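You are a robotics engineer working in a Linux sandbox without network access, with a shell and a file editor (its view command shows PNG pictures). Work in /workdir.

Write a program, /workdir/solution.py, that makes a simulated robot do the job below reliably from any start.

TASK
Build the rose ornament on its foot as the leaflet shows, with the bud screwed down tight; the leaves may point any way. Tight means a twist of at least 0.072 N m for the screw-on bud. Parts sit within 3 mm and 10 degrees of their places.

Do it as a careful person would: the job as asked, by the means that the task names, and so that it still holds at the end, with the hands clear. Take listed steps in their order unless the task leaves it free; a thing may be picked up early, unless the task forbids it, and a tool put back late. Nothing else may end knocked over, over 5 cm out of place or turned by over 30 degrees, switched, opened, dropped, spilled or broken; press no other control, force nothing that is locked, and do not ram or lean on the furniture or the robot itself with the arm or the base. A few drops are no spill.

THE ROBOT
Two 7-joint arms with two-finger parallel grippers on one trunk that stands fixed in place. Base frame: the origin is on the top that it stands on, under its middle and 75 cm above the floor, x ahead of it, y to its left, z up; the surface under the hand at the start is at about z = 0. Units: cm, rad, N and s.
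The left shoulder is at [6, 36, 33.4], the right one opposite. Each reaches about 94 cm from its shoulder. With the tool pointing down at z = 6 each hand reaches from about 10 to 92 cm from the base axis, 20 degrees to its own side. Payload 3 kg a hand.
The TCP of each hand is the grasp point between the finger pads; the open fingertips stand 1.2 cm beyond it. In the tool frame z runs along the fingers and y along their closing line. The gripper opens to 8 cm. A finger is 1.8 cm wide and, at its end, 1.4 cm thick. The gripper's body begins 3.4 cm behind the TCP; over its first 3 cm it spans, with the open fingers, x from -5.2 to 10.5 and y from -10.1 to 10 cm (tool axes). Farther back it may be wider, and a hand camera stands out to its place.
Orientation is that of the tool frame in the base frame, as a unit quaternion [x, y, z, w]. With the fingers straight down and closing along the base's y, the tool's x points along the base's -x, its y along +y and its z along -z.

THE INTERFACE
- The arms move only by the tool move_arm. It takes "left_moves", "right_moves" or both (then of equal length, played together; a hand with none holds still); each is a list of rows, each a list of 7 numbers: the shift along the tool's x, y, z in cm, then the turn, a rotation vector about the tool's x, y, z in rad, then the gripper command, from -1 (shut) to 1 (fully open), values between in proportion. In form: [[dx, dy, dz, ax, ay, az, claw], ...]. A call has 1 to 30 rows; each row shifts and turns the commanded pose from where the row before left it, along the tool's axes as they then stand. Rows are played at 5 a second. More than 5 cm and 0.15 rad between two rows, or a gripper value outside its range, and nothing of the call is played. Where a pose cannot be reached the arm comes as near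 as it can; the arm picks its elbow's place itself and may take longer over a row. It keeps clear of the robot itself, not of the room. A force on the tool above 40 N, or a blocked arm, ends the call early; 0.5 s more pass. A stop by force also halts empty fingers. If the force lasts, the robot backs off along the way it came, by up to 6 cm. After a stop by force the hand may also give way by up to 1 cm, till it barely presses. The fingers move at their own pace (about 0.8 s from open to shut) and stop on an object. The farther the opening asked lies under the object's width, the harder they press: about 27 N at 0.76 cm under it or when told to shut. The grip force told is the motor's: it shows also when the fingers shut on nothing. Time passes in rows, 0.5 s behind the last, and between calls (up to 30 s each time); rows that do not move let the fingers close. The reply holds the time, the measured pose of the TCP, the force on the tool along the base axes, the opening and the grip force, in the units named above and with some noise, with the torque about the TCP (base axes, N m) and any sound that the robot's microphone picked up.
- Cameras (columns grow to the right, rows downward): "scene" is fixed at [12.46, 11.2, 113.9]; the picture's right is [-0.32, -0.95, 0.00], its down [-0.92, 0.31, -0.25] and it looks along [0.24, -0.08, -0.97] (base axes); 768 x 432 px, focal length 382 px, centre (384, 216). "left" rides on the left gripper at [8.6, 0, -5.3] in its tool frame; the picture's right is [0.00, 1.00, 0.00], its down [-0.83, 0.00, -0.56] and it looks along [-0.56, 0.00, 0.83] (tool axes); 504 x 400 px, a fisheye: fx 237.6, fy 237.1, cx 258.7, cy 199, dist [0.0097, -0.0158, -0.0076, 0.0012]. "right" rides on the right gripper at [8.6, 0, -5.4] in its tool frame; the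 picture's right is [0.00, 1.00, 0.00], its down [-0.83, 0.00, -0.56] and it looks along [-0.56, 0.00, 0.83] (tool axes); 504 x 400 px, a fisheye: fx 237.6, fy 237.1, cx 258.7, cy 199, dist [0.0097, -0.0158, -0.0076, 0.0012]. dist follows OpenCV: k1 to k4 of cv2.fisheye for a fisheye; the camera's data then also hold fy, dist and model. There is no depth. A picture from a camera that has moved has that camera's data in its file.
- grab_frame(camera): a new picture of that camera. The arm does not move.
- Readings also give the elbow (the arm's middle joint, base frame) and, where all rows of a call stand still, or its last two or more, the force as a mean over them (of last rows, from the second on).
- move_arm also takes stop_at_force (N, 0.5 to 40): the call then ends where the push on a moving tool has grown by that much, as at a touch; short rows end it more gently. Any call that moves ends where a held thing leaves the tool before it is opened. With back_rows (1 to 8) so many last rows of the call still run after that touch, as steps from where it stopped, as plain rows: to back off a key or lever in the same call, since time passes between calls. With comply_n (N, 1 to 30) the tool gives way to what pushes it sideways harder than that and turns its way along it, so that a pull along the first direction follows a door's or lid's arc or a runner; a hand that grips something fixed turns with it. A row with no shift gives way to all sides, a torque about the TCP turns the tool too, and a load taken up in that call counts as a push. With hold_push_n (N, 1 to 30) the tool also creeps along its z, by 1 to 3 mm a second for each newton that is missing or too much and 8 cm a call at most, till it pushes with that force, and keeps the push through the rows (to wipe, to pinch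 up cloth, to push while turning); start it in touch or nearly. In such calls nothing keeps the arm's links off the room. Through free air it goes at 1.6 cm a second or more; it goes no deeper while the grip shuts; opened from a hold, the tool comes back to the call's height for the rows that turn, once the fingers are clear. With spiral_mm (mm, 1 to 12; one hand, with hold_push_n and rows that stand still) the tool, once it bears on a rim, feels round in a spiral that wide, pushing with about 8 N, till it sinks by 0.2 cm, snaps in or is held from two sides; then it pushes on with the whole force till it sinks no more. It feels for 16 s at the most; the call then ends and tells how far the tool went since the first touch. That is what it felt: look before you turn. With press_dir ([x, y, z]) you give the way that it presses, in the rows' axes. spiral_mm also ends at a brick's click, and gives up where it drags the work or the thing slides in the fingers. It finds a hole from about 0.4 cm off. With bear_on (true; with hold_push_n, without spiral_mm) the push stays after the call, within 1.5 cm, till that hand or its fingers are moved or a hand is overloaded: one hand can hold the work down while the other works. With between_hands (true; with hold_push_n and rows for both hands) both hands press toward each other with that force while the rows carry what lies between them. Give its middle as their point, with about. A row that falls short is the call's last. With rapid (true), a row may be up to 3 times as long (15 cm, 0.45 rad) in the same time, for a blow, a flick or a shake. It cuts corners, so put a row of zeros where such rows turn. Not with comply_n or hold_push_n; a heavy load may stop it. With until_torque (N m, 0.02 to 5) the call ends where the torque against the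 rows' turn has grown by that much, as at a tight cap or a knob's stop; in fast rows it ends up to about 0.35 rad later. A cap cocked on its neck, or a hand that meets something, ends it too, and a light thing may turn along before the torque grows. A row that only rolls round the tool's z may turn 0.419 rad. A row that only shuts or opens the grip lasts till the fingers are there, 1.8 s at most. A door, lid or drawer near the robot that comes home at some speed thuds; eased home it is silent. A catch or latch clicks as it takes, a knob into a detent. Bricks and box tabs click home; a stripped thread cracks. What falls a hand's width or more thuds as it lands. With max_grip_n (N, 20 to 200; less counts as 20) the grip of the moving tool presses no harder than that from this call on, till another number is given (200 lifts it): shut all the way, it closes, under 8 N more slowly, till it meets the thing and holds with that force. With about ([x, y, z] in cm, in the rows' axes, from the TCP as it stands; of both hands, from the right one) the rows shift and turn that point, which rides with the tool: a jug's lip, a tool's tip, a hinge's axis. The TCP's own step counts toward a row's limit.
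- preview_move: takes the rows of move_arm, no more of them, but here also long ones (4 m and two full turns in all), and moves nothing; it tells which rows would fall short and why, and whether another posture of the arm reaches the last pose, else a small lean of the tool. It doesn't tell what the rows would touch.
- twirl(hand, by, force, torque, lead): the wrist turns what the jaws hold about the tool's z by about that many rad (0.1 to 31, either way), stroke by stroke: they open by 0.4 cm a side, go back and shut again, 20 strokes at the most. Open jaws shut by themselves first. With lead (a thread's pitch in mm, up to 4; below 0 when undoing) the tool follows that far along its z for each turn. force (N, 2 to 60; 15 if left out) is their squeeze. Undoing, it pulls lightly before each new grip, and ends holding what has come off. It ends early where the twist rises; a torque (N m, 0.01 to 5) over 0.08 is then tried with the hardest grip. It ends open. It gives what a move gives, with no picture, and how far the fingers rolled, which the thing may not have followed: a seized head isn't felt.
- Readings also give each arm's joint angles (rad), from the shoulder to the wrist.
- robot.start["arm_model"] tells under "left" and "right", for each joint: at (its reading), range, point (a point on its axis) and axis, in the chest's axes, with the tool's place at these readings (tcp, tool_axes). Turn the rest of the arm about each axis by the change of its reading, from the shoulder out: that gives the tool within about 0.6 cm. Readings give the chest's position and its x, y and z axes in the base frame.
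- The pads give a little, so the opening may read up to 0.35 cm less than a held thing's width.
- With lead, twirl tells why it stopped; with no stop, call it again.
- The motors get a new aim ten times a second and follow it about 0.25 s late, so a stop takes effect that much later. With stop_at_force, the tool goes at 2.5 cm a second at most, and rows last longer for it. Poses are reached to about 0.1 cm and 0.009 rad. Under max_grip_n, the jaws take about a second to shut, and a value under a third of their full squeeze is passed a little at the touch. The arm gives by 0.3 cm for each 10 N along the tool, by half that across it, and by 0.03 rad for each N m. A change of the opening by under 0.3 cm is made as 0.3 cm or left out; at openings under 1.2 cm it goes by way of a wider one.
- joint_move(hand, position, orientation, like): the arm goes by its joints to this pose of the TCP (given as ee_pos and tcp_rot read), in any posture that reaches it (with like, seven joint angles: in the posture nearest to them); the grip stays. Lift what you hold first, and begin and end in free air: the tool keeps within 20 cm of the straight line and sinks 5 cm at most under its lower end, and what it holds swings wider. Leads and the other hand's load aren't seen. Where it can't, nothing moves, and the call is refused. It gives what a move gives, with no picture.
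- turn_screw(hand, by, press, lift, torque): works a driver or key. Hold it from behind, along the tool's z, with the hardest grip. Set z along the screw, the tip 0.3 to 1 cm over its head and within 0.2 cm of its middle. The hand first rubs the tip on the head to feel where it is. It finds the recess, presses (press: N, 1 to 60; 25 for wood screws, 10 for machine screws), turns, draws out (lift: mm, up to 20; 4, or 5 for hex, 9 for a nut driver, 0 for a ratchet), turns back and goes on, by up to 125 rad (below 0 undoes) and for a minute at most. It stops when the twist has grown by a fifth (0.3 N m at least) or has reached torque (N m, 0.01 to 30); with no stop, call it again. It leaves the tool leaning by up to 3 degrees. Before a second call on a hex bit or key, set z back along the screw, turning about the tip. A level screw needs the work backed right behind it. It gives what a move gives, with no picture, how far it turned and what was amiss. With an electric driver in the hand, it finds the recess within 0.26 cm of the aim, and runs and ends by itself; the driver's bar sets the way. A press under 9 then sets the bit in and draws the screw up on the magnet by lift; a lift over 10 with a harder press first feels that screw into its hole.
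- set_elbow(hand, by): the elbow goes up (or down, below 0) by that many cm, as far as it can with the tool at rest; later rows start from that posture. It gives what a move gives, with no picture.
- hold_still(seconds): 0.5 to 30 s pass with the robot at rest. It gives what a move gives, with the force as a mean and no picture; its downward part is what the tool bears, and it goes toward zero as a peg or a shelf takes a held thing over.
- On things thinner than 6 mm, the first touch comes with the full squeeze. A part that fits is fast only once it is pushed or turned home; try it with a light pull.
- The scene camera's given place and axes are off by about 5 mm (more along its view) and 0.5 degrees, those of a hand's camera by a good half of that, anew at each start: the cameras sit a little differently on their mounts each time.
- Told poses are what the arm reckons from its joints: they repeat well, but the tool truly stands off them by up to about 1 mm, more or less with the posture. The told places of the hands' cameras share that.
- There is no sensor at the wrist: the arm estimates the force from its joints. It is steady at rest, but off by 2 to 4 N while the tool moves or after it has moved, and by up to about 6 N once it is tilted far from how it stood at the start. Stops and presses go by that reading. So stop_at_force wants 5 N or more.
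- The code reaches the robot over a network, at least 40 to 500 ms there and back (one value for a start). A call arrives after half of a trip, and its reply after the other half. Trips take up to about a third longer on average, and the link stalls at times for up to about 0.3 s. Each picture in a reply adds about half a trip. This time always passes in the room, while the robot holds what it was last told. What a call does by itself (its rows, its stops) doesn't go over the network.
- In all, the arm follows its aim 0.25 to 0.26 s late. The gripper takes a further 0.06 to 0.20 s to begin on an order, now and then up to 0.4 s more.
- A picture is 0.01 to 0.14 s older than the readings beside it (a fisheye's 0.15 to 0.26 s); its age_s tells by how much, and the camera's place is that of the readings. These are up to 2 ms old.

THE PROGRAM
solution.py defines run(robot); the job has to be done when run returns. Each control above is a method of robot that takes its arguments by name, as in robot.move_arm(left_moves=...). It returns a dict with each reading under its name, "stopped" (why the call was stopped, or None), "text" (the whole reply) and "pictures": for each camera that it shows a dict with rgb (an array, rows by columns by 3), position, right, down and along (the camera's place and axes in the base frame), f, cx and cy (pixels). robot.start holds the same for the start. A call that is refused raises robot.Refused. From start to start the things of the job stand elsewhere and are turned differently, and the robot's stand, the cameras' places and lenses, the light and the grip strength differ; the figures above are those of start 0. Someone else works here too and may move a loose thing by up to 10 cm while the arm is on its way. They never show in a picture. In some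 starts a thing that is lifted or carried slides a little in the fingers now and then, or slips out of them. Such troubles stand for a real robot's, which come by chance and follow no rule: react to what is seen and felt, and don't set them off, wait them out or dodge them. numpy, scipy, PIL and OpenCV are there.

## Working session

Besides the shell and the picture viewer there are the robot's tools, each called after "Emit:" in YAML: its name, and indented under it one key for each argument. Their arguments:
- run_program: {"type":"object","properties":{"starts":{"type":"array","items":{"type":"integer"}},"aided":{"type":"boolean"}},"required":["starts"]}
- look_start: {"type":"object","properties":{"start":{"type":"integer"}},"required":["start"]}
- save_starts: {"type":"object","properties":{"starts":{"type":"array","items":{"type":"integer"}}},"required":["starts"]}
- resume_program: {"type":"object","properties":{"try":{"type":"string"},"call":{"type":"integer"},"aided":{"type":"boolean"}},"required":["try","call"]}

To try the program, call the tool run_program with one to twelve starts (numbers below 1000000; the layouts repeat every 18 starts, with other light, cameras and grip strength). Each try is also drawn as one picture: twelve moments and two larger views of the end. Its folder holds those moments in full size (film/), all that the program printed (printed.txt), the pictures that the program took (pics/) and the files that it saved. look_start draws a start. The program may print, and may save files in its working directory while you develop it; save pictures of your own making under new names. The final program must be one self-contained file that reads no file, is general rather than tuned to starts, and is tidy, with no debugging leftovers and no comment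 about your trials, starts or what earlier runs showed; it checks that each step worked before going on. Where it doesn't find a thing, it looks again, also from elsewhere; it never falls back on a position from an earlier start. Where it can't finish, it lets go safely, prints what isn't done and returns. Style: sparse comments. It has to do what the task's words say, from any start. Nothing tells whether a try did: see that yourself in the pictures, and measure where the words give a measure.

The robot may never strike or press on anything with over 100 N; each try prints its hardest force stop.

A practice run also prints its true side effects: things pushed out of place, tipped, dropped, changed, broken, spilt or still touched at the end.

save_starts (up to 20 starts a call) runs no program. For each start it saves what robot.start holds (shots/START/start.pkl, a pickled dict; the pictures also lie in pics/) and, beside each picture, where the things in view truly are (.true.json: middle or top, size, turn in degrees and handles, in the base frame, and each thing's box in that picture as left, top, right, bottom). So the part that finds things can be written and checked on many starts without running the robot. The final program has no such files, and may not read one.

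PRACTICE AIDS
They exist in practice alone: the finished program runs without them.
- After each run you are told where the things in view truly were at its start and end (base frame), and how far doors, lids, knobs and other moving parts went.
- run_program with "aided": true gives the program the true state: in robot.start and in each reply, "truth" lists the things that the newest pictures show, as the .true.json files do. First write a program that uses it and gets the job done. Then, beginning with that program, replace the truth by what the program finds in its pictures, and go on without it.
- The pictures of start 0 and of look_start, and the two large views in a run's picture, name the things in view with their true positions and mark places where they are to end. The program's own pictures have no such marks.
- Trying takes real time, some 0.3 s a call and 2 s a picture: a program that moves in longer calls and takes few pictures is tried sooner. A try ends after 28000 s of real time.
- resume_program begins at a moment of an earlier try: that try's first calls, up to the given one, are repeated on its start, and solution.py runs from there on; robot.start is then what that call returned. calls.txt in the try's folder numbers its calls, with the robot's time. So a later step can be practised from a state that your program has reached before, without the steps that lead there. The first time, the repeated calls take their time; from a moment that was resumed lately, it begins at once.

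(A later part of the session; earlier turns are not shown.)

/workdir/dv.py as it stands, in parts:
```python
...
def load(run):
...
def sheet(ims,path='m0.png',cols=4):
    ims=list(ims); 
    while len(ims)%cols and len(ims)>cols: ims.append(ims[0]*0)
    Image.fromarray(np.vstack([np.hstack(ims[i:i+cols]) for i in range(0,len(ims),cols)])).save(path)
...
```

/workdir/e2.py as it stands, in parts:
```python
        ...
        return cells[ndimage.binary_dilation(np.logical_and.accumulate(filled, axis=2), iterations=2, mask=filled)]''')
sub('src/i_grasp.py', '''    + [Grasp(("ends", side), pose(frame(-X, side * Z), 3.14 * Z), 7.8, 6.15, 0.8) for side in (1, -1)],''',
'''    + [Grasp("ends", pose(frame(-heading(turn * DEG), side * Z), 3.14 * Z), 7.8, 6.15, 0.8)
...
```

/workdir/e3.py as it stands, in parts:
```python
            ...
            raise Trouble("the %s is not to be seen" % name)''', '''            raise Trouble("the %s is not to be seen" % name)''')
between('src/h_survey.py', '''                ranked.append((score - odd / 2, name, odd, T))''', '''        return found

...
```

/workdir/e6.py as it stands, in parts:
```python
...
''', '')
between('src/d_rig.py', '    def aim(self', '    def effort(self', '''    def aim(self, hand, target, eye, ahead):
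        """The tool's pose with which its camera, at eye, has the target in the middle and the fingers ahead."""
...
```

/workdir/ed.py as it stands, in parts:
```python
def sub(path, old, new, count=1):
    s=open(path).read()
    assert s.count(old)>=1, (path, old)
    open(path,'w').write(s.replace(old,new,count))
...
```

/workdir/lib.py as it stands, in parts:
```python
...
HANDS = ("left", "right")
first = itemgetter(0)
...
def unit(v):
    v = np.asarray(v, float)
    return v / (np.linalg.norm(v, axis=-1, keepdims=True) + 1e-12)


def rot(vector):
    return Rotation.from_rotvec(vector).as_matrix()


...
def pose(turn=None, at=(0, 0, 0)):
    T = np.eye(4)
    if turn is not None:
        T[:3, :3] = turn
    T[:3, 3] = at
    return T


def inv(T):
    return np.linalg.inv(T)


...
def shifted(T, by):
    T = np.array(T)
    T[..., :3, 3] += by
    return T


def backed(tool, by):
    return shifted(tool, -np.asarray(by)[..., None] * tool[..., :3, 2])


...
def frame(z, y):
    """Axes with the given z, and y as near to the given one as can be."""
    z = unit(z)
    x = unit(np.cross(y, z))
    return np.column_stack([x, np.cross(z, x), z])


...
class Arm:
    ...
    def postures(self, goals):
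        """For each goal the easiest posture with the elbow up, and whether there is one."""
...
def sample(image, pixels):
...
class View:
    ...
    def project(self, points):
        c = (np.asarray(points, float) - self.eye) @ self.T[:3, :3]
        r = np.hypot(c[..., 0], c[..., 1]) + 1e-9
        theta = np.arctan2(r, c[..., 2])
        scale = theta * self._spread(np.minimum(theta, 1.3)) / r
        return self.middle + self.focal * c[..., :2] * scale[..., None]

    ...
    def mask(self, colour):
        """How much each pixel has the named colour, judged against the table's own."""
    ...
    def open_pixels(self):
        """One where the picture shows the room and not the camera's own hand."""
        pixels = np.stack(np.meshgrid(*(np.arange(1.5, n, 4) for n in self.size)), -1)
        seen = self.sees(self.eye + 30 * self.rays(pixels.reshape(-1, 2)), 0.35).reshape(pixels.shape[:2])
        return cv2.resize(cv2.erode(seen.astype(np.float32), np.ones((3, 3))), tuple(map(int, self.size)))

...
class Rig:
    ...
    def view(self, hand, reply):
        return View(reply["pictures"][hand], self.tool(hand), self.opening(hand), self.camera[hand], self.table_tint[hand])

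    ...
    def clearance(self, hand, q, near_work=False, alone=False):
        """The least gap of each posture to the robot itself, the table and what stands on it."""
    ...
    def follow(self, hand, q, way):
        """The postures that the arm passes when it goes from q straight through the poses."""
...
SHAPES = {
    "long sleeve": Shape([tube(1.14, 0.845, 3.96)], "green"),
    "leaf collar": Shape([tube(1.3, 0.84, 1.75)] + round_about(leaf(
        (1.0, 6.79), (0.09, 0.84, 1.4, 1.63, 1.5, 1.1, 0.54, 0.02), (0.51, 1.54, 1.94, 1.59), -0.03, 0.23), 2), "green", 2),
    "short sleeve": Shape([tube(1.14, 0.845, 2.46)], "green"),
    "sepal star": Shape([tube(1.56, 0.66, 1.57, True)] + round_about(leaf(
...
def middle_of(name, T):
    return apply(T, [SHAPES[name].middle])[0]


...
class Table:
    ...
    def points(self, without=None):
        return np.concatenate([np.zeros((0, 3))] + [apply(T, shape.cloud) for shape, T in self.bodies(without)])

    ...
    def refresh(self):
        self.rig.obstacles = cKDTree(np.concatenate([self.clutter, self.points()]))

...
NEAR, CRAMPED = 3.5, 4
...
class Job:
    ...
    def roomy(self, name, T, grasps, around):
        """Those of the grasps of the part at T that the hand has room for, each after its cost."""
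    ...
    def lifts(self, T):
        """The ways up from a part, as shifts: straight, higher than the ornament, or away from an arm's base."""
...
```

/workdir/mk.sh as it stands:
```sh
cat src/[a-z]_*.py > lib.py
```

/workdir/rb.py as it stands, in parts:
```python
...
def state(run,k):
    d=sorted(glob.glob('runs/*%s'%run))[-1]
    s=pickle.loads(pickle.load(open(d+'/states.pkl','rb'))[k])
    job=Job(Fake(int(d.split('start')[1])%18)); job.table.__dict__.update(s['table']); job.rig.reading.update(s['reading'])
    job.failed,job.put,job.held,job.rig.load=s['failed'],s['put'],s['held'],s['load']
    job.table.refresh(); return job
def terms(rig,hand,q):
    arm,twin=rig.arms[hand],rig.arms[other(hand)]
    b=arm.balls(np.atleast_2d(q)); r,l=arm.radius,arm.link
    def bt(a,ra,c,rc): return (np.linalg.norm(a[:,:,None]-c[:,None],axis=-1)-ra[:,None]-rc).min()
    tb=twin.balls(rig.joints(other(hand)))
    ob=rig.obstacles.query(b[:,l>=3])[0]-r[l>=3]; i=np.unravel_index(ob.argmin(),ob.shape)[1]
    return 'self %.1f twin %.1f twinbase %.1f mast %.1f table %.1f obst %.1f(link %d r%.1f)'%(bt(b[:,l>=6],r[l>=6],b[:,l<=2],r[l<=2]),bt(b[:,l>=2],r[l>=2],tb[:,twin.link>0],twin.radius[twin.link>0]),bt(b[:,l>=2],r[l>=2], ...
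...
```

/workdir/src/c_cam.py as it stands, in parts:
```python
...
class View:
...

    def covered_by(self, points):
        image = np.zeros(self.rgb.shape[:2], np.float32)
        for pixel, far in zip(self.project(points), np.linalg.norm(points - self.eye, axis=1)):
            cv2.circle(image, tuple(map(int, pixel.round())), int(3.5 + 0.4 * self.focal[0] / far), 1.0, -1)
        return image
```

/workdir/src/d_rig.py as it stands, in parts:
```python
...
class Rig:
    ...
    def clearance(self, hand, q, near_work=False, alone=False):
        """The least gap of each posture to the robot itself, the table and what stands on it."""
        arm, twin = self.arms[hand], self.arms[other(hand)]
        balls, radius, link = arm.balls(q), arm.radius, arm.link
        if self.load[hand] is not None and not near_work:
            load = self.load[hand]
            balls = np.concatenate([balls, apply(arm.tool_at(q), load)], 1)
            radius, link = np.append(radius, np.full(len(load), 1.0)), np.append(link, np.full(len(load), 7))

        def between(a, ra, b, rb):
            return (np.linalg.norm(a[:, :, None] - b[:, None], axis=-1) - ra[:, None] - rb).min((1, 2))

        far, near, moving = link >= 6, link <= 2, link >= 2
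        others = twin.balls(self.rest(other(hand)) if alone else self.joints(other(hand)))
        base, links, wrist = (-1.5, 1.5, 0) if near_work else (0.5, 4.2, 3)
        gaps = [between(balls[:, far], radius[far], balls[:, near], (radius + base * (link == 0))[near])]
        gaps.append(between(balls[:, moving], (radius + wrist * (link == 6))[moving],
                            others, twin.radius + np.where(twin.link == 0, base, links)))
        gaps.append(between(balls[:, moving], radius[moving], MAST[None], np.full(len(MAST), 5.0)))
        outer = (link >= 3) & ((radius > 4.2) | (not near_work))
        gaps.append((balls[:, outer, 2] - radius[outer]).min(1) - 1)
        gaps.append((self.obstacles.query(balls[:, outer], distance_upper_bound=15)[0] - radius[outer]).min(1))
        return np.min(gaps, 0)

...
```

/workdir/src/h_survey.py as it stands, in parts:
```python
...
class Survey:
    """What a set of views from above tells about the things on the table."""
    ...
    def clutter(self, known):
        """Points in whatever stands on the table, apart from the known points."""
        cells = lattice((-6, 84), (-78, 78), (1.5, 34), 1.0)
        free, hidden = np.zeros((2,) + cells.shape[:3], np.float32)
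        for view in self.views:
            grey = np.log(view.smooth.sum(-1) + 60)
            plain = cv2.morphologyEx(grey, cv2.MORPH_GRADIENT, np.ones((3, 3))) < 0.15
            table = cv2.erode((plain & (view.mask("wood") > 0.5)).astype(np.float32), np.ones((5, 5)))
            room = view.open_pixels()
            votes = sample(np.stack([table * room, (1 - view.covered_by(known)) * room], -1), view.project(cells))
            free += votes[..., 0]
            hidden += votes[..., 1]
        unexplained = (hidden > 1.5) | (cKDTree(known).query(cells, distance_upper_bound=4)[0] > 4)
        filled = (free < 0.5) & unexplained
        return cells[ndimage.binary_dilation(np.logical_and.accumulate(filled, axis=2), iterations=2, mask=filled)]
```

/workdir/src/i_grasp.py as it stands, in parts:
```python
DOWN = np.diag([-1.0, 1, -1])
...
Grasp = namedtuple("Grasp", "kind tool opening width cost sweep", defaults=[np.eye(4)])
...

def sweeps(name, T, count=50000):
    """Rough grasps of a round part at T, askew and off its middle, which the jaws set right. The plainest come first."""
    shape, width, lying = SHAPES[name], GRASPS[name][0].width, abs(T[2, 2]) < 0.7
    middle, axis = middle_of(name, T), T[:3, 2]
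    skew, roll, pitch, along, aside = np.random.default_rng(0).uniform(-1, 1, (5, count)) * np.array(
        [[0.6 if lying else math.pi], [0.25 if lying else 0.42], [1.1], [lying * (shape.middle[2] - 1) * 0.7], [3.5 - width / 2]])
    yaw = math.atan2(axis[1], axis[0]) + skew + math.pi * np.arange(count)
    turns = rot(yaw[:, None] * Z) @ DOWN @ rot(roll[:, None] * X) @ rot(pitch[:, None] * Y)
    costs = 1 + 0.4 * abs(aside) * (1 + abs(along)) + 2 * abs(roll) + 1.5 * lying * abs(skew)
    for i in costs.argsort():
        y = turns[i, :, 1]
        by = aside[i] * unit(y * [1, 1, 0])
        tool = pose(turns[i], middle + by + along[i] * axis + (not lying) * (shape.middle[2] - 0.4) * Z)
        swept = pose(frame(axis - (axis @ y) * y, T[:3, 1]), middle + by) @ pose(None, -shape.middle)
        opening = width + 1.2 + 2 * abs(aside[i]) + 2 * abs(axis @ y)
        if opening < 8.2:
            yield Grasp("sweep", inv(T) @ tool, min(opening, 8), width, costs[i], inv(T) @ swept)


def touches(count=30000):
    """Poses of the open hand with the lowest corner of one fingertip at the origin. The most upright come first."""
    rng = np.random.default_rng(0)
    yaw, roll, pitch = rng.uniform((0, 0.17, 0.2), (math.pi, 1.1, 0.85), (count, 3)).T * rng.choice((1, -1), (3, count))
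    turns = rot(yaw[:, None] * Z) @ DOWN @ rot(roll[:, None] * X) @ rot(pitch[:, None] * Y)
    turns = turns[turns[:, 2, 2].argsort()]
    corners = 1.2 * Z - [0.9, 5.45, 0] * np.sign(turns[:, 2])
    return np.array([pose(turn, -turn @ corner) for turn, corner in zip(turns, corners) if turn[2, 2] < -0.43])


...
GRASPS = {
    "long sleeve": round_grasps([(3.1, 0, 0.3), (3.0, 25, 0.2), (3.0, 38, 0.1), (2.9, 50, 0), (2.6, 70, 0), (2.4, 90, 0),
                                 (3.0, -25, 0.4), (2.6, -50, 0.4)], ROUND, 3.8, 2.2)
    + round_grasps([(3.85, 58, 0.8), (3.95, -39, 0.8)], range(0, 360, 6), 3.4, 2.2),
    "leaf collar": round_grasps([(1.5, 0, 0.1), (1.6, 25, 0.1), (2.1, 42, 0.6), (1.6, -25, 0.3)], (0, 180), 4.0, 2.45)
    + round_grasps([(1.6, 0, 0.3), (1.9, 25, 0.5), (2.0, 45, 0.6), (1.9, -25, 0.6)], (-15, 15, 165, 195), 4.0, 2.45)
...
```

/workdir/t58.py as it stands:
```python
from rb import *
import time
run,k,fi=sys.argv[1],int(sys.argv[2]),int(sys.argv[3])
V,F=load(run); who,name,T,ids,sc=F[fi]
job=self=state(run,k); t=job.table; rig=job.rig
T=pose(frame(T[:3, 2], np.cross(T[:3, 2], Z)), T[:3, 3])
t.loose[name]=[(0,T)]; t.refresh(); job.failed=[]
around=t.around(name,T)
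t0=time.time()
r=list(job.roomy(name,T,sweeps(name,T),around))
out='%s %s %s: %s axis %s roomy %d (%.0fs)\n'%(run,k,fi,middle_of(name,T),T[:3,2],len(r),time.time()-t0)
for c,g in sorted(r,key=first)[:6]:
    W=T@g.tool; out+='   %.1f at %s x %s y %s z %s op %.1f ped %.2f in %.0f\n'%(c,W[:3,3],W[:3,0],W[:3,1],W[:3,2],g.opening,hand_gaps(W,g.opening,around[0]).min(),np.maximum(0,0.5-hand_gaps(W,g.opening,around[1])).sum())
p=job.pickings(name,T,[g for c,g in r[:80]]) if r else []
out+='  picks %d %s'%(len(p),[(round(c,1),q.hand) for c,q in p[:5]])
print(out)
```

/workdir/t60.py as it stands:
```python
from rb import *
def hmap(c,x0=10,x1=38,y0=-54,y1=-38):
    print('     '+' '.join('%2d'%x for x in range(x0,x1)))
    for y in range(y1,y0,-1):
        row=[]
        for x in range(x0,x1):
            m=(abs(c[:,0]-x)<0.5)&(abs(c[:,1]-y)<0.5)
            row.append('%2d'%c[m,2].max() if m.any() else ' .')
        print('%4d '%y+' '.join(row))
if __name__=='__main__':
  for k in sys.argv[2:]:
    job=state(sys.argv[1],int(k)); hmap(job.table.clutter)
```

```bash
cd /workdir; cat ed.py; python3 - <<'E'
from ed import *
between('src/i_grasp.py','def sweeps(','def touches(','''def sweeps(name, T, count=40000):
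    """Rough grasps of a round part at T, askew and off its middle, which the jaws set right. The plainest come first."""
    shape, width, lying = SHAPES[name], GRASPS[name][0].width, abs(T[2, 2]) < 0.7
    middle, axis = middle_of(name, T), T[:3, 2]
    skew, roll, pitch, along, aside = np.random.default_rng(0).uniform(-1, 1, (5, count)) * np.array(
        [[0.6 if lying else math.pi], [0.25 if lying else 0.42], [1.1], [lying * (shape.middle[2] - 0.9)], [1.5]])
    yaw = math.atan2(axis[1], axis[0]) + skew + math.pi * np.arange(count)
    turns = rot(yaw[:, None] * Z) @ DOWN @ rot(roll[:, None] * X) @ rot(pitch[:, None] * Y)
    needed = width + 0.8 + 2 * abs(turns[:, :, 1] @ axis)
    aside = np.clip(aside, -1, 1) * (8 - needed) / 2
    costs = 1 + 0.4 * abs(aside) * (1 + abs(along)) + 0.2 * along ** 2 + 2 * abs(roll) + 1.5 * lying * abs(skew)
    for i in costs.argsort():
        y = turns[i, :, 1]
        by = aside[i] * unit(y * [1, 1, 0])
        tool = pose(turns[i], middle + by + along[i] * axis + (not lying) * (shape.middle[2] - 0.4) * Z)
        swept = pose(frame(axis - (axis @ y) * y, T[:3, 1]), middle + by) @ pose(None, -shape.middle)
        yield Grasp("sweep", inv(T) @ tool, min(needed[i] + 2 * abs(aside[i]) + 0.4, 8), width, costs[i], inv(T) @ swept)


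''')
sub('src/d_rig.py','outer = (link >= 3) & ((radius > 4.2) | (not near_work))','outer = (link >= 3) & (link < 8 - near_work)')
E
./mk.sh; export OMP_NUM_THREADS=1 OPENBLAS_NUM_THREADS=1; for a in "3 96" "5 123"; do python3 t58.py 032_start100 $a & done; wait;  for a in "2 83" "4 109"; do python3 t58.py 032_start100 $a & done; wait
```

```text
def sub(path, old, new, count=1):
    s=open(path).read()
    assert s.count(old)>=1, (path, old)
    open(path,'w').write(s.replace(old,new,count))
def between(path, a, b, new):
    s=open(path).read(); i=s.index(a); j=s.index(b,i) if b else len(s)
    open(path,'w').write(s[:i]+new+s[j:])
032_start100 5 123: [ 23.72 -42.36   2.42] axis [-0.37  0.92  0.1 ] roomy 12 (17s)
   7.4 at [ 24.95 -40.03   3.26] x [-0.27  0.96 -0.08] y [ 0.96  0.25 -0.15] z [-0.12 -0.12 -0.99] op 8.0 ped 0.20 in 0
   7.5 at [ 25.1  -40.53   3.16] x [-0.24  0.97 -0.04] y [ 0.96  0.23 -0.13] z [-0.12 -0.07 -0.99] op 8.0 ped 0.48 in 3
   7.9 at [ 24.74 -40.42   3.31] x [-0.36  0.93  0.01] y [ 0.92  0.36 -0.18] z [-0.17 -0.05 -0.98] op 7.4 ped 1.08 in 13
   8.5 at [ 24.63 -39.29   3.35] x [-0.54  0.84 -0.01] y [ 0.83  0.53 -0.18] z [-0.15 -0.1  -0.98] op 8.0 ped 0.52 in 2
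   8.5 at [ 25.5  -41.77   3.  ] x [-0.18  0.98 -0.07] y [ 0.98  0.18 -0.1 ] z [-0.08 -0.09 -0.99] op 8.0 ped 0.87 in 24
   9.0 at [ 25.36 -41.47   2.94] x [-0.18  0.98 -0.05] y [ 0.98  0.18 -0.09] z [-0.08 -0.06 -0.99] op 8.0 ped 0.68 in 23
  picks 0 []
032_start100 3 96: [ 23.79 -42.29   2.51] axis [-0.43  0.9   0.  ] roomy 8 (20s)
   7.2 at [ 25.65 -41.78   3.2 ] x [-0.27  0.94 -0.2 ] y [ 0.96  0.25 -0.12] z [-0.06 -0.23 -0.97] op 8.0 ped 0.40 in 6
   8.2 at [ 25.93 -42.74   3.14] x [-0.12  0.94 -0.32] y [ 0.99  0.1  -0.1 ] z [-0.06 -0.33 -0.94] op 8.0 ped 0.40 in 7
   8.7 at [ 25.06 -40.35   3.16] x [-0.31  0.95 -0.04] y [ 0.94  0.3  -0.13] z [-0.12 -0.08 -0.99] op 8.0 ped 0.58 in 9
   9.1 at [ 26.11 -43.35   3.18] x [-0.04  0.94 -0.33] y [ 0.99  0.   -0.1 ] z [-0.1  -0.34 -0.94] op 8.0 ped 0.92 in 16
   9.9 at [ 26.21 -42.85   3.16] x [-0.28  0.93 -0.22] y [ 0.96  0.26 -0.11] z [-0.04 -0.25 -0.97] op 8.0 ped 0.80 in 24
   10.1 at [ 26.33 -43.53   3.05] x [-0.14  0.93 -0.35] y [ 0.99  0.12 -0.08] z [-0.03 -0.36 -0.93] op 8.0 ped 0.69 in 13
  picks 0 []
032_start100 4 109: [ 23.75 -42.34   2.46] axis [-0.36  0.93  0.11] roomy 19 (18s)
   7.9 at [ 24.78 -40.41   3.31] x [-0.36  0.93  0.01] y [ 0.92  0.35 -0.18] z [-0.17 -0.05 -0.98] op 7.4 ped 1.11 in 13
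   7.9 at [ 23.89 -39.77   3.43] x [-0.51  0.86  0.08] y [ 0.83  0.52 -0.21] z [-0.22 -0.04 -0.97] op 6.4 ped 1.08 in 8
   8.4 at [ 25.03 -41.79   3.2 ] x [-0.24  0.96 -0.14] y [ 0.96  0.22 -0.14] z [-0.1  -0.17 -0.98] op 7.2 ped 0.42 in 16
   8.5 at [ 24.68 -39.28   3.35] x [-0.53  0.85 -0.01] y [ 0.84  0.52 -0.18] z [-0.15 -0.1  -0.98] op 8.0 ped 0.55 in 2
   8.5 at [ 25.76 -42.06   3.13] x [-0.24  0.94 -0.23] y [ 0.97  0.23 -0.1 ] z [-0.05 -0.24 -0.97] op 8.0 ped 0.38 in 13
   8.6 at [ 24.86 -39.78   3.15] x [-0.5   0.87  0.04] y [ 0.86  0.5  -0.13] z [-0.14 -0.03 -0.99] op 8.0 ped 0.85 in 10
  picks 1 [(np.float64(9.5), 'left')]
032_start100 2 83: [ 23.77 -42.25   2.5 ] axis [-0.37  0.92  0.11] roomy 24 (19s)
   6.4 at [ 25.64 -41.86   3.2 ] x [-0.21  0.96 -0.2 ] y [ 0.97  0.19 -0.12] z [-0.08 -0.22 -0.97] op 8.0 ped 0.58 in 5
   7.0 at [ 25.77 -41.96   3.13] x [-0.26  0.94 -0.23] y [ 0.97  0.24 -0.1 ] z [-0.04 -0.24 -0.97] op 8.0 ped 0.31 in 4
   7.4 at [ 25.24 -40.79   3.3 ] x [-0.2   0.97 -0.11] y [ 0.97  0.18 -0.15] z [-0.13 -0.14 -0.98] op 8.0 ped 0.40 in 2
   7.4 at [ 25.03 -41.7    3.2 ] x [-0.26  0.96 -0.14] y [ 0.96  0.24 -0.14] z [-0.1  -0.17 -0.98] op 7.2 ped 0.36 in 8
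   7.5 at [ 25.66 -42.69   3.12] x [ 0.06  0.92 -0.39] y [ 0.99 -0.1  -0.09] z [-0.12 -0.38 -0.92] op 8.0 ped 0.20 in 2
   7.7 at [ 24.76 -40.31   3.31] x [-0.37  0.93  0.01] y [ 0.91  0.37 -0.18] z [-0.17 -0.06 -0.98] op 7.4 ped 1.06 in 11
  picks 7 [(np.float64(9.3), 'left'), (np.float64(9.3), 'left'), (np.float64(10.0), 'left'), (np.float64(10.9), 'left'), (np.float64(11.9), 'left')]
```

```bash
cd /workdir; cat > t62.py <<'E'
from rb import *
run,k,fi=sys.argv[1],int(sys.argv[2]),int(sys.argv[3])
V,F=load(run); who,name,T,ids,sc=F[fi]
job=self=state(run,k); t=job.table; rig=job.rig
T=pose(frame(T[:3, 2], np.cross(T[:3, 2], Z)), T[:3, 3])
t.loose[name]=[(0,T)]; t.refresh(); job.failed=[]
around=t.around(name,T)
r=sorted(job.roomy(name,T,sweeps(name,T),around),key=first)[:5]
options = [(cost, grasp, [backed(T @ grasp.tool, NEAR), T @ grasp.tool, shifted(T @ grasp.tool, 1.5 * Z)]) for cost,grasp in r]
near, tools, ends = np.swapaxes([way for _, _, way in options], 0, 1)
out=''
for lift, hand in itertools.product(self.lifts(T), HANDS):
    arm, hover = rig.arms[hand], shifted(near, lift)
    q, found = arm.postures(hover)
    passed, good = rig.follow(hand, q, [(hover + near) / 2, near, tools, ends, shifted(ends, lift)])
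    room = np.min([rig.clearance(hand, passed[:, k], True, True) for k in (0, 2, 3)], 0)
    out+='%s %s found %s good %s room %s hover %s\n'%(hand,lift,found*1,good*1,room,rig.clearance(hand,q,alone=True))
    if found[0] and good[0]: out+='      '+terms(rig,hand,passed[0,2])+' q %s\n'%passed[0,2]+'      '+terms(rig,hand,q[0])+'\n'
print(out)
E
export OMP_NUM_THREADS=1 OPENBLAS_NUM_THREADS=1; for a in "3 96" "5 123"; do python3 t62.py 032_start100 $a & done; wait
```

```text
left [0.  0.  8.9] found [1 1 1 1 1] good [1 1 1 1 1] room [ 1.15  0.31  0.18  2.31 -0.63] hover [-0.62 -0.21  0.61 -0.19 -0.18]
      self 38.5 twin 8.4 twinbase -0.2 mast 7.8 table 1.5 obst -1.0(link 7 r2.2) q [ 1.29  1.13  0.01  1.07  0.18  0.86 -0.12]
      self 38.4 twin 6.4 twinbase -0.1 mast 9.3 table 13.8 obst 3.7(link 7 r2.2)
right [0.  0.  8.9] found [0 0 0 0 0] good [0 0 0 0 0] room [-0.53 -0.67 -0.65 -0.65 -0.5 ] hover [-0.56 -1.33 -1.19 -0.63 -1.24]
left [ 0.    0.   21.05] found [1 1 1 1 1] good [1 1 1 1 1] room [ 1.15  0.32  0.18  2.31 -0.63] hover [-0.76 -0.8  -0.34 -0.08 -1.01]
      self 38.5 twin 8.5 twinbase -0.2 mast 7.8 table 1.5 obst -1.0(link 7 r2.2) q [ 1.29  1.13  0.02  1.07  0.18  0.86 -0.12]
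      self 38.5 twin 3.4 twinbase 4.5 mast 10.0 table 26.0 obst 6.1(link 7 r4.0)
right [ 0.    0.   21.05] found [0 0 0 0 0] good [0 0 0 0 0] room [-0.6  -0.7  -0.69 -0.73 -0.49] hover [-3.82 -3.56 -3.49 -4.12 -3.43]
left [ 8.08 -3.97  8.9 ] found [0 0 0 0 0] good [0 0 0 0 0] room [-1.44 -1.16 -1.07 -1.03  0.22] hover [-0.81 -0.68 -0.41 -0.35 -0.11]
right [ 8.08 -3.97  8.9 ] found [1 1 1 1 1] good [0 0 0 0 0] room [ 0.51 -0.01  1.41  2.41 -0.72] hover [ 0.23  0.24  0.12 -0.68 -0.62]
left [8.13 3.86 8.9 ] found [1 1 1 1 1] good [1 1 1 1 1] room [ 1.15  0.4   0.28  2.31 -0.58] hover [-1.86 -2.22 -1.98  0.11 -2.35]
      self 38.5 twin 8.5 twinbase -0.2 mast 7.9 table 1.5 obst -1.0(link 7 r2.2) q [ 1.29  1.13  0.02  1.07  0.17  0.86 -0.12]
      self 38.3 twin 13.3 twinbase 7.3 mast 12.9 table 13.8 obst -1.9(link 7 r4.0)
right [8.13 3.86 8.9 ] found [0 0 1 1 0] good [0 0 0 0 0] room [-0.5  -0.66  1.22  1.5  -0.5 ] hover [-2.21 -2.39 -1.98  0.11 -2.01]
left [ 1.91 -8.79  8.9 ] found [0 0 0 0 0] good [0 0 0 0 0] room [-0.23 -1.09 -1.03 -0.98 -0.72] hover [-0.86  0.5   0.95 -0.48 -0.03]
right [ 1.91 -8.79  8.9 ] found [0 0 0 0 0] good [0 0 0 0 0] room [-0.48 -0.66 -0.65 -0.63 -0.5 ] hover [-1.98 -1.78 -1.77 -1.71 -1.93]

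left [0.   0.   8.49] found [1 1 1 1 1] good [1 1 1 1 1] room [-0.49 -0.35 -1.74 -1.17 -1.8 ] hover [-1.26 -1.42 -0.17 -0.76 -1.06]
      self 38.5 twin 8.0 twinbase 0.4 mast 7.6 table 1.5 obst -1.1(link 7 r2.2) q [ 1.3   1.14  0.02  1.1   0.17  0.7  -0.12]
      self 38.3 twin 5.8 twinbase 0.1 mast 9.1 table 13.4 obst 2.2(link 7 r2.2)
right [0.   0.   8.49] found [0 0 0 0 0] good [0 0 0 0 0] room [-2.39  0.21 -5.69 -1.92 -0.39] hover [-2.65 -1.77 -5.03 -2.89 -1.22]
left [ 0.    0.   20.64] found [1 1 1 1 1] good [1 1 1 1 1] room [-0.45 -0.3  -1.72 -1.1  -1.77] hover [-0.91 -0.7  -0.85 -0.16 -0.64]
      self 38.5 twin 8.1 twinbase 0.4 mast 7.6 table 1.5 obst -1.1(link 7 r2.2) q [ 1.3   1.14  0.02  1.1   0.16  0.7  -0.11]
      self 38.4 twin 3.4 twinbase 4.1 mast 10.1 table 25.5 obst 7.2(link 7 r2.2)
right [ 0.    0.   20.64] found [0 0 0 0 0] good [0 0 0 0 0] room [-3.28 -5.43 -4.14 -5.93 -3.91] hover [-4.02 -3.56 -3.95 -2.84 -3.64]
left [ 8.12 -3.88  8.49] found [0 1 0 0 0] good [0 0 0 0 0] room [-4.06 -0.42 -3.71 -3.98 -3.71] hover [-1.05 -1.55 -1.34 -0.94 -1.27]
right [ 8.12 -3.88  8.49] found [0 0 1 1 0] good [0 0 0 0 0] room [-2.8   0.33  0.73  0.37  0.24] hover [-3.49 -0.09 -1.46 -1.74 -0.39]
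left [8.09 3.95 8.49] found [1 1 1 1 1] good [1 1 1 1 1] room [-0.55 -0.53 -1.66 -1.34 -1.89] hover [-1.06 -1.46 -0.91 -1.38 -1.38]
      self 38.5 twin 8.0 twinbase 0.4 mast 7.5 table 1.5 obst -1.1(link 7 r2.2) q [ 1.3   1.14  0.01  1.1   0.17  0.7  -0.12]
      self 38.2 twin 13.1 twinbase 7.3 mast 12.7 table 13.4 obst -1.1(link 7 r4.0)
right [8.09 3.95 8.49] found [0 0 0 1 0] good [0 0 0 0 0] room [-4.06  0.32 -5.95  0.45 -4.2 ] hover [-0.75 -1.01 -0.38 -1.38 -0.59]
left [ 2.01 -8.77  8.49] found [0 0 0 0 0] good [0 0 0 0 0] room [-4.23 -4.65 -1.82 -1.49 -3.87] hover [-4.31 -4.41 -0.03 -1.74 -4.4 ]
right [ 2.01 -8.77  8.49] found [0 0 0 0 0] good [0 0 0 0 0] room [ 0.43  0.38 -5.01  0.37  0.39] hover [-1.68 -1.73 -3.6  -1.87 -1.86]
```

```bash
cd /workdir; cat > t63.py <<'E'
from rb import *
from t60 import hmap
def bare(view):
    grey = np.log(view.smooth.sum(-1) + 60)
    plain = cv2.morphologyEx(grey, cv2.MORPH_GRADIENT, np.ones((3, 3))) < 0.15
    return cv2.erode((plain & (view.mask("wood") > 0.5)).astype(np.float32), np.ones((5, 5)))*view.open_pixels()
if __name__=='__main__':
  run=sys.argv[1]; V,F=load(run); ims=[]
  for k,fi in ((1,69),(3,96),(5,123)):
    job=state(run,k); c=job.table.clutter
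    for i in F[fi][3]:
        v=V[i]['view']; b=bare(v); c=c[sample(b,v.project(c))<0.5]
        im=v.rgb.copy(); im[b>0.5]=im[b>0.5]*0.6+np.array([0,100,0]); ims.append(im)
    hmap(c,y0=-51,y1=-43)
  sheet(ims,cols=3)
E
python3 t63.py 032_start100
```

```text
     10 11 12 13 14 15 16 17 18 19 20 21 22 23 24 25 26 27 28 29 30 31 32 33 34 35 36 37
 -43  .  .  .  .  .  .  .  .  .  .  .  .  .  .  .  .  .  .  .  .  .  .  .  .  .  .  .  .
 -44  .  .  .  .  .  .  .  .  .  .  .  .  .  .  .  .  .  .  .  .  .  .  .  .  .  .  .  .
 -45  .  .  .  .  .  .  .  .  .  .  .  .  7  .  .  .  .  5  6  7  6  .  .  .  .  .  .  .
 -46  .  .  .  .  .  .  .  .  5  6  9 10 10 10 11 17 19 10 10 10 10  7  .  .  .  .  .  .
 -47  .  .  .  .  .  .  .  5  8  8 12 13 13 13 14 16 19 14 13 13 13 13  .  .  .  .  .  .
 -48  .  .  .  .  .  .  7  8 10 11 12 14 14 16 16 17 18 18 17 17 17 16 14  .  .  .  .  .
 -49  .  .  .  .  .  3  8  9 10 12 13 14 13 17 17 17 18 19 19 19 17 14 10  .  .  .  .  .
 -50  .  .  .  .  .  6  8  9 11 12 16 16 16 17 17 17 17 18 18 17 17 17 15  4  .  .  .  .
     10 11 12 13 14 15 16 17 18 19 20 21 22 23 24 25 26 27 28 29 30 31 32 33 34 35 36 37
 -43  .  .  .  .  .  .  .  .  .  .  .  .  .  .  .  .  .  .  .  .  .  .  .  .  .  .  .  .
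 -44  .  .  .  .  .  .  .  .  .  .  .  .  .  .  .  .  .  7  6  6  6  .  .  .  .  .  .  .
 -45  .  .  .  .  .  .  .  .  .  .  .  .  .  .  .  .  . 19 19  .  .  .  .  .  .  .  .  .
 -46  .  .  .  .  .  .  .  2  3  4  5  7  7  7  .  . 18 20 20 18 15 16 15  .  .  .  .  .
 -47  .  .  .  .  .  .  4  7  8  9 10 12 13 14  . 16 16 19 19 19 15 15 14  9  .  .  .  .
 -48  .  .  .  .  .  2  7  8  9 13 15 16 17 17 17 17 19 19 19 17 17 17 17 17  .  .  .  .
 -49  .  .  .  .  .  5  8  8 12 14 14 16 16 17 17 17 18 18 18 17 17 17 17 17 11  .  .  .
 -50  .  .  .  .  .  6  8 11 13 15 15 15 16 16 17 18 18 18 17 16 16 16 16 16 16  .  .  .
     10 11 12 13 14 15 16 17 18 19 20 21 22 23 24 25 26 27 28 29 30 31 32 33 34 35 36 37
 -43  .  .  .  .  .  .  .  .  .  .  .  .  .  .  .  .  .  .  .  .  .  .  .  .  .  .  .  .
 -44  .  .  .  .  .  .  .  .  .  .  1  4  .  .  .  .  .  .  4  4  4  4  .  .  .  .  .  .
 -45  .  .  .  .  .  .  .  .  .  7  7  7  7  .  .  .  .  7  7  7  7  7  7  4  .  .  .  .
 -46  .  .  .  .  .  .  .  2  9 11 11 11 11 15  .  . 15 11 11 11 11 11  9  7  .  .  .  .
 -47  .  .  .  .  .  .  3  7  8 14 14 14 15 18 17 19 19 15 15 15 15 13 12  2  2  .  .  .
 -48  .  .  .  .  .  2  7  9 10 15 16 17 18 18 18 20 19 18 18 18 18 17 10  7  1  .  .  .
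 -49  .  .  .  .  .  5  8  9 13 15 16 17 17 17 19 19 19 18 17 17 17 15 13 10  1  .  .  .
 -50  .  .  .  .  .  6  8 11 14 15 16 17 17 17 18 18 18 17 17 17 17 17 14 11  7  .  .  .
```

View /workdir/m0.png

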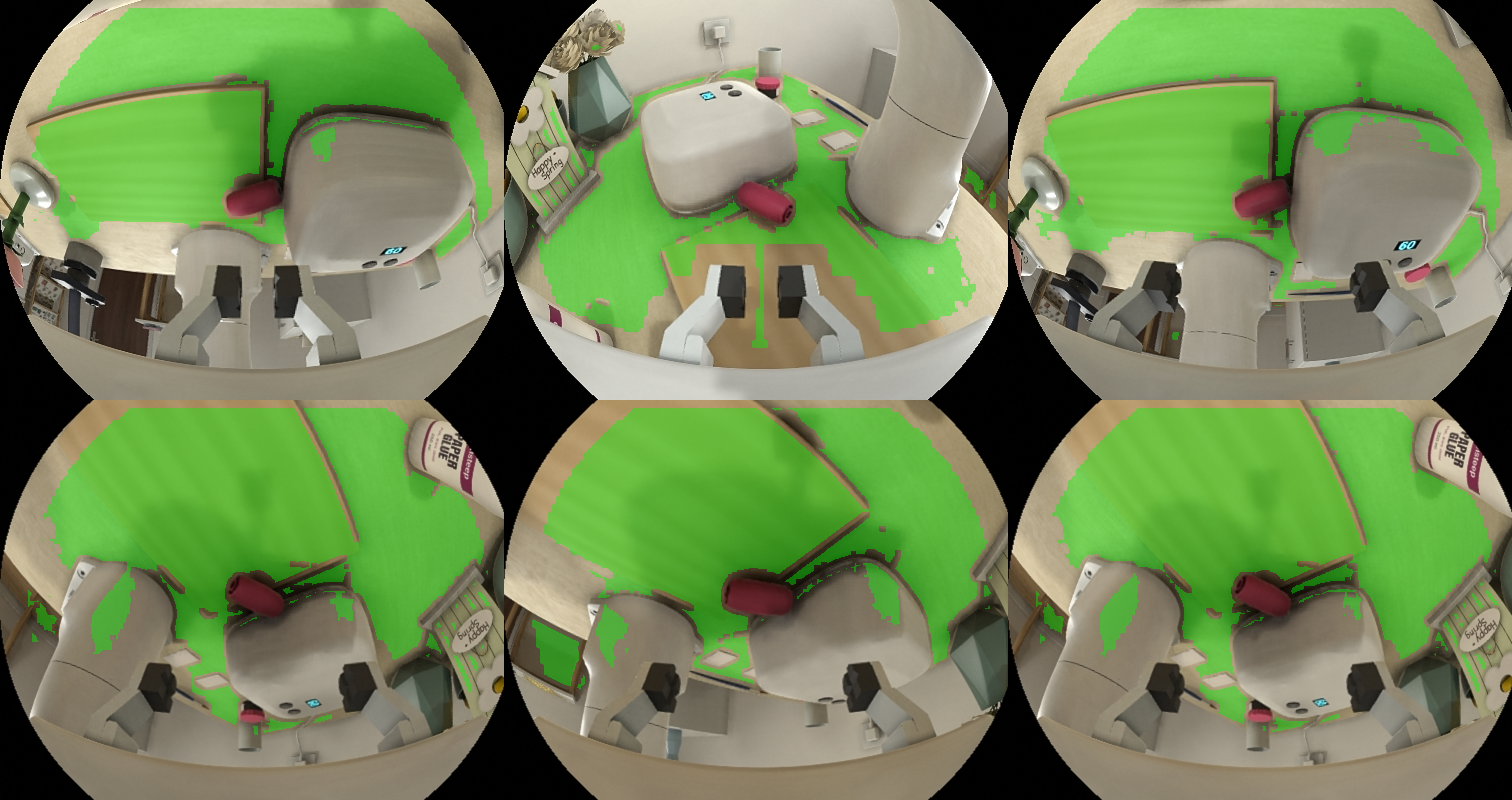

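```bash
cd /workdir; python3 - <<'E'
from ed import *
between('src/c_cam.py','    def covered_by(',None,'''    def depth_of(self, points):
        """How far off the nearest of the points is in each pixel; zero where there is none."""
        image, far = np.zeros(self.rgb.shape[:2], np.float32), np.linalg.norm(points - self.eye, axis=1)
        for pixel, d in sorted(zip(self.project(points), far), key=itemgetter(1), reverse=True):
            cv2.circle(image, tuple(map(int, pixel.round())), int(3.5 + 0.4 * self.focal[0] / d), float(d), -1)
        return image
''')
sub('src/h_survey.py','''            room = view.open_pixels()
            votes = sample(np.stack([table * room, (1 - view.covered_by(known)) * room], -1), view.project(cells))
            free += votes[..., 0]
            hidden += votes[..., 1]
''','''            depth = view.depth_of(known)
            shown = depth * cv2.dilate(view.mask("pink") + view.mask("green"), np.ones((7, 7))).round().clip(0, 1)
            maps = np.stack([table, depth == 0, shown], -1) * view.open_pixels()[..., None]
            table, uncovered, shown = np.moveaxis(sample(maps, view.project(cells)), -1, 0)
            free += table + (np.linalg.norm(cells - view.eye, axis=-1) < shown - 1)
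            hidden += uncovered
''')
E
./mk.sh; cat > t64.py <<'E'
from rb import *
from t60 import hmap
def resurvey(run,k,V=None):
    """state k with its clutter worked out anew"""
    if V is None: V,F=load(run)
    job=state(run,k); t=job.table
    idx=[i for i,d in enumerate(V) if d['who'].startswith('survey')]
    groups=np.split(idx,np.flatnonzero(np.diff(idx)>1)+1)
    s=Survey([V[i]['view'] for i in groups[t.surveys-1]])
    c=s.clutter(t.points()[::3]); bases=np.array([a.shoulder[:2] for a in job.rig.arms.values()])
    old=t.clutter; t.clutter=c[np.linalg.norm(c[:,None,:2]-bases,axis=-1).min(1)>11]; t.refresh()
    return job,old
if __name__=='__main__':
  V,F=load(sys.argv[1])
  for k in sys.argv[2:]:
    job,old=resurvey(sys.argv[1],int(k),V); print(len(old),len(job.table.clutter)); hmap(job.table.clutter,y0=-52,y1=-43)
E
python3 t64.py 032_start100 1 2 3 5
```

```text
144533 150708
     10 11 12 13 14 15 16 17 18 19 20 21 22 23 24 25 26 27 28 29 30 31 32 33 34 35 36 37
 -43  .  .  .  .  .  .  .  .  .  .  .  .  .  .  .  .  .  .  .  .  .  .  .  .  .  .  .  .
 -44  .  .  .  .  .  .  .  .  .  .  .  .  .  .  .  .  .  .  .  .  .  .  .  .  .  .  .  .
 -45  .  .  .  .  .  .  .  .  .  .  .  .  7  7  .  .  .  .  5  7  7  7  7  .  .  .  .  .
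 -46  .  .  .  .  .  .  .  .  5  6  9 10 10 10  .  .  4  3 10 10 10 10 10 10  .  .  .  .
 -47  .  .  .  .  .  .  3  5  8  8 12 13 13 13 14  6  6  6 11 13 13 13 13 13  .  .  .  .
 -48  .  .  .  .  .  .  7  8 10 11 12 14 15 16 16 17 10 10 11 17 17 17 17 15  5  .  .  .
 -49  .  .  .  .  .  4  8  9 10 12 13 14 15 17 17 17 14 14 14 19 17 17 18 13  8  .  .  .
 -50  .  .  .  .  .  6  8 10 11 12 16 16 16 17 17 17 17 18 18 17 17 17 17 17  9  2  .  .
 -51  .  .  .  .  .  7  8 10 13 15 15 15 16 16 17 16 18 18 18 17 17 16 16 15 10  4  .  .
163416 165231
     10 11 12 13 14 15 16 17 18 19 20 21 22 23 24 25 26 27 28 29 30 31 32 33 34 35 36 37
 -43  .  .  .  .  .  .  .  .  .  .  .  .  .  .  .  .  .  .  .  .  .  .  .  .  .  .  .  .
 -44  .  .  .  .  .  .  .  .  .  .  .  .  .  .  .  .  .  .  .  .  .  .  .  .  .  .  .  .
 -45  .  .  .  .  .  .  .  .  .  .  .  .  .  .  .  .  .  .  .  .  .  .  .  .  .  .  .  .
 -46  .  .  .  .  .  .  .  .  4  6  8  8  8  3  .  .  .  8  8  8  8  8  8  8  .  .  .  .
 -47  .  .  .  .  .  .  3  6  8 10 10 10 10  9  6  6  6 10 10 10 10 10 10 10  3  .  .  .
 -48  .  .  .  .  .  .  7  8 10 12 12 13 13 13  9  9  9 13 13 13 13 13 13 12 12  .  .  .
 -49  .  .  .  .  .  4  8  9 11 12 14 15 15 15 11 11 11 12 15 15 15 15 15  9  6  .  .  .
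 -50  .  .  .  .  .  6  8 10 11 13 14 16 17 17 18 14 14 14 18 18 18 18 15 11  8  3  .  .
 -51  .  .  .  .  .  7  8 10 11 13 14 16 17 17 17 17 17 17 17 17 17 17 15 12  8  3  .  .
154987 154926
     10 11 12 13 14 15 16 17 18 19 20 21 22 23 24 25 26 27 28 29 30 31 32 33 34 35 36 37
 -43  .  .  .  .  .  .  .  .  .  .  .  .  .  .  .  .  .  .  .  .  .  .  .  .  .  .  .  .
 -44  .  .  .  .  .  .  .  .  .  1  1  6  .  .  .  .  .  .  6  6  6  6  6  .  .  .  .  .
 -45  .  .  .  .  .  .  .  .  .  .  7  8  7  .  .  .  .  .  .  .  .  .  .  .  .  .  .  .
 -46  .  .  .  .  .  .  .  2  3  4  5  7  7  7  .  .  3  5  6 16 16 16 15  .  .  .  .  .
 -47  .  .  .  .  .  .  5  7  8  9 11 12 13 15 16 16  9 11 13 15 15 15 14  9  .  .  .  .
 -48  .  .  .  .  .  2  7  9 11 13 15 16 17 17 17 17 19 19 19 17 17 17 17 17  8  .  .  .
 -49  .  .  .  .  .  5  8 10 12 14 15 16 16 17 17 17 18 18 18 17 17 17 17 17 11  .  .  .
 -50  .  .  .  .  .  6  9 11 13 15 15 15 16 16 17 18 18 18 17 16 16 16 16 16 16  3  .  .
 -51  .  .  .  .  .  7  9 11 13 15 15 15 16 16 16 17 17 17 17 16 16 16 16 16 16  3  .  .
170962 170895
     10 11 12 13 14 15 16 17 18 19 20 21 22 23 24 25 26 27 28 29 30 31 32 33 34 35 36 37
 -43  .  .  .  .  .  .  .  .  .  .  .  .  .  .  .  .  .  .  .  .  .  .  .  .  .  .  .  .
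 -44  .  .  .  .  .  .  .  .  3  .  1  4  .  .  .  .  .  4  4  4  4  4  4  .  .  .  .  .
 -45  .  .  .  .  .  .  .  7  7  7  7  7  7  .  .  .  .  7  7  7  7  7  7  4  .  .  .  .
 -46  .  .  .  .  .  .  .  7 11 11 11 11 11  .  .  .  . 11 11 11 11 11  9  7  .  .  .  .
 -47  .  .  .  .  .  .  5  7 11 14 14 14 15 17  6  6  7 15 15 15 15 13 12  5  2  .  .  .
 -48  .  .  .  .  .  2  7  9 11 15 16 17 18 18 11 11 11 18 18 18 18 17 10  7  5  .  .  .
 -49  .  .  .  .  .  5  8 11 13 15 16 17 17 17 15 15 16 18 17 17 17 15 13 10  6  .  .  .
 -50  .  .  .  .  .  6  9 11 14 15 16 17 17 17 18 18 18 17 17 17 17 17 14 11  7  3  .  .
 -51  .  .  .  .  .  6 10 13 14 15 15 16 16 18 18 18 17 17 16 17 16 16 16 11  8  4  .  .
```

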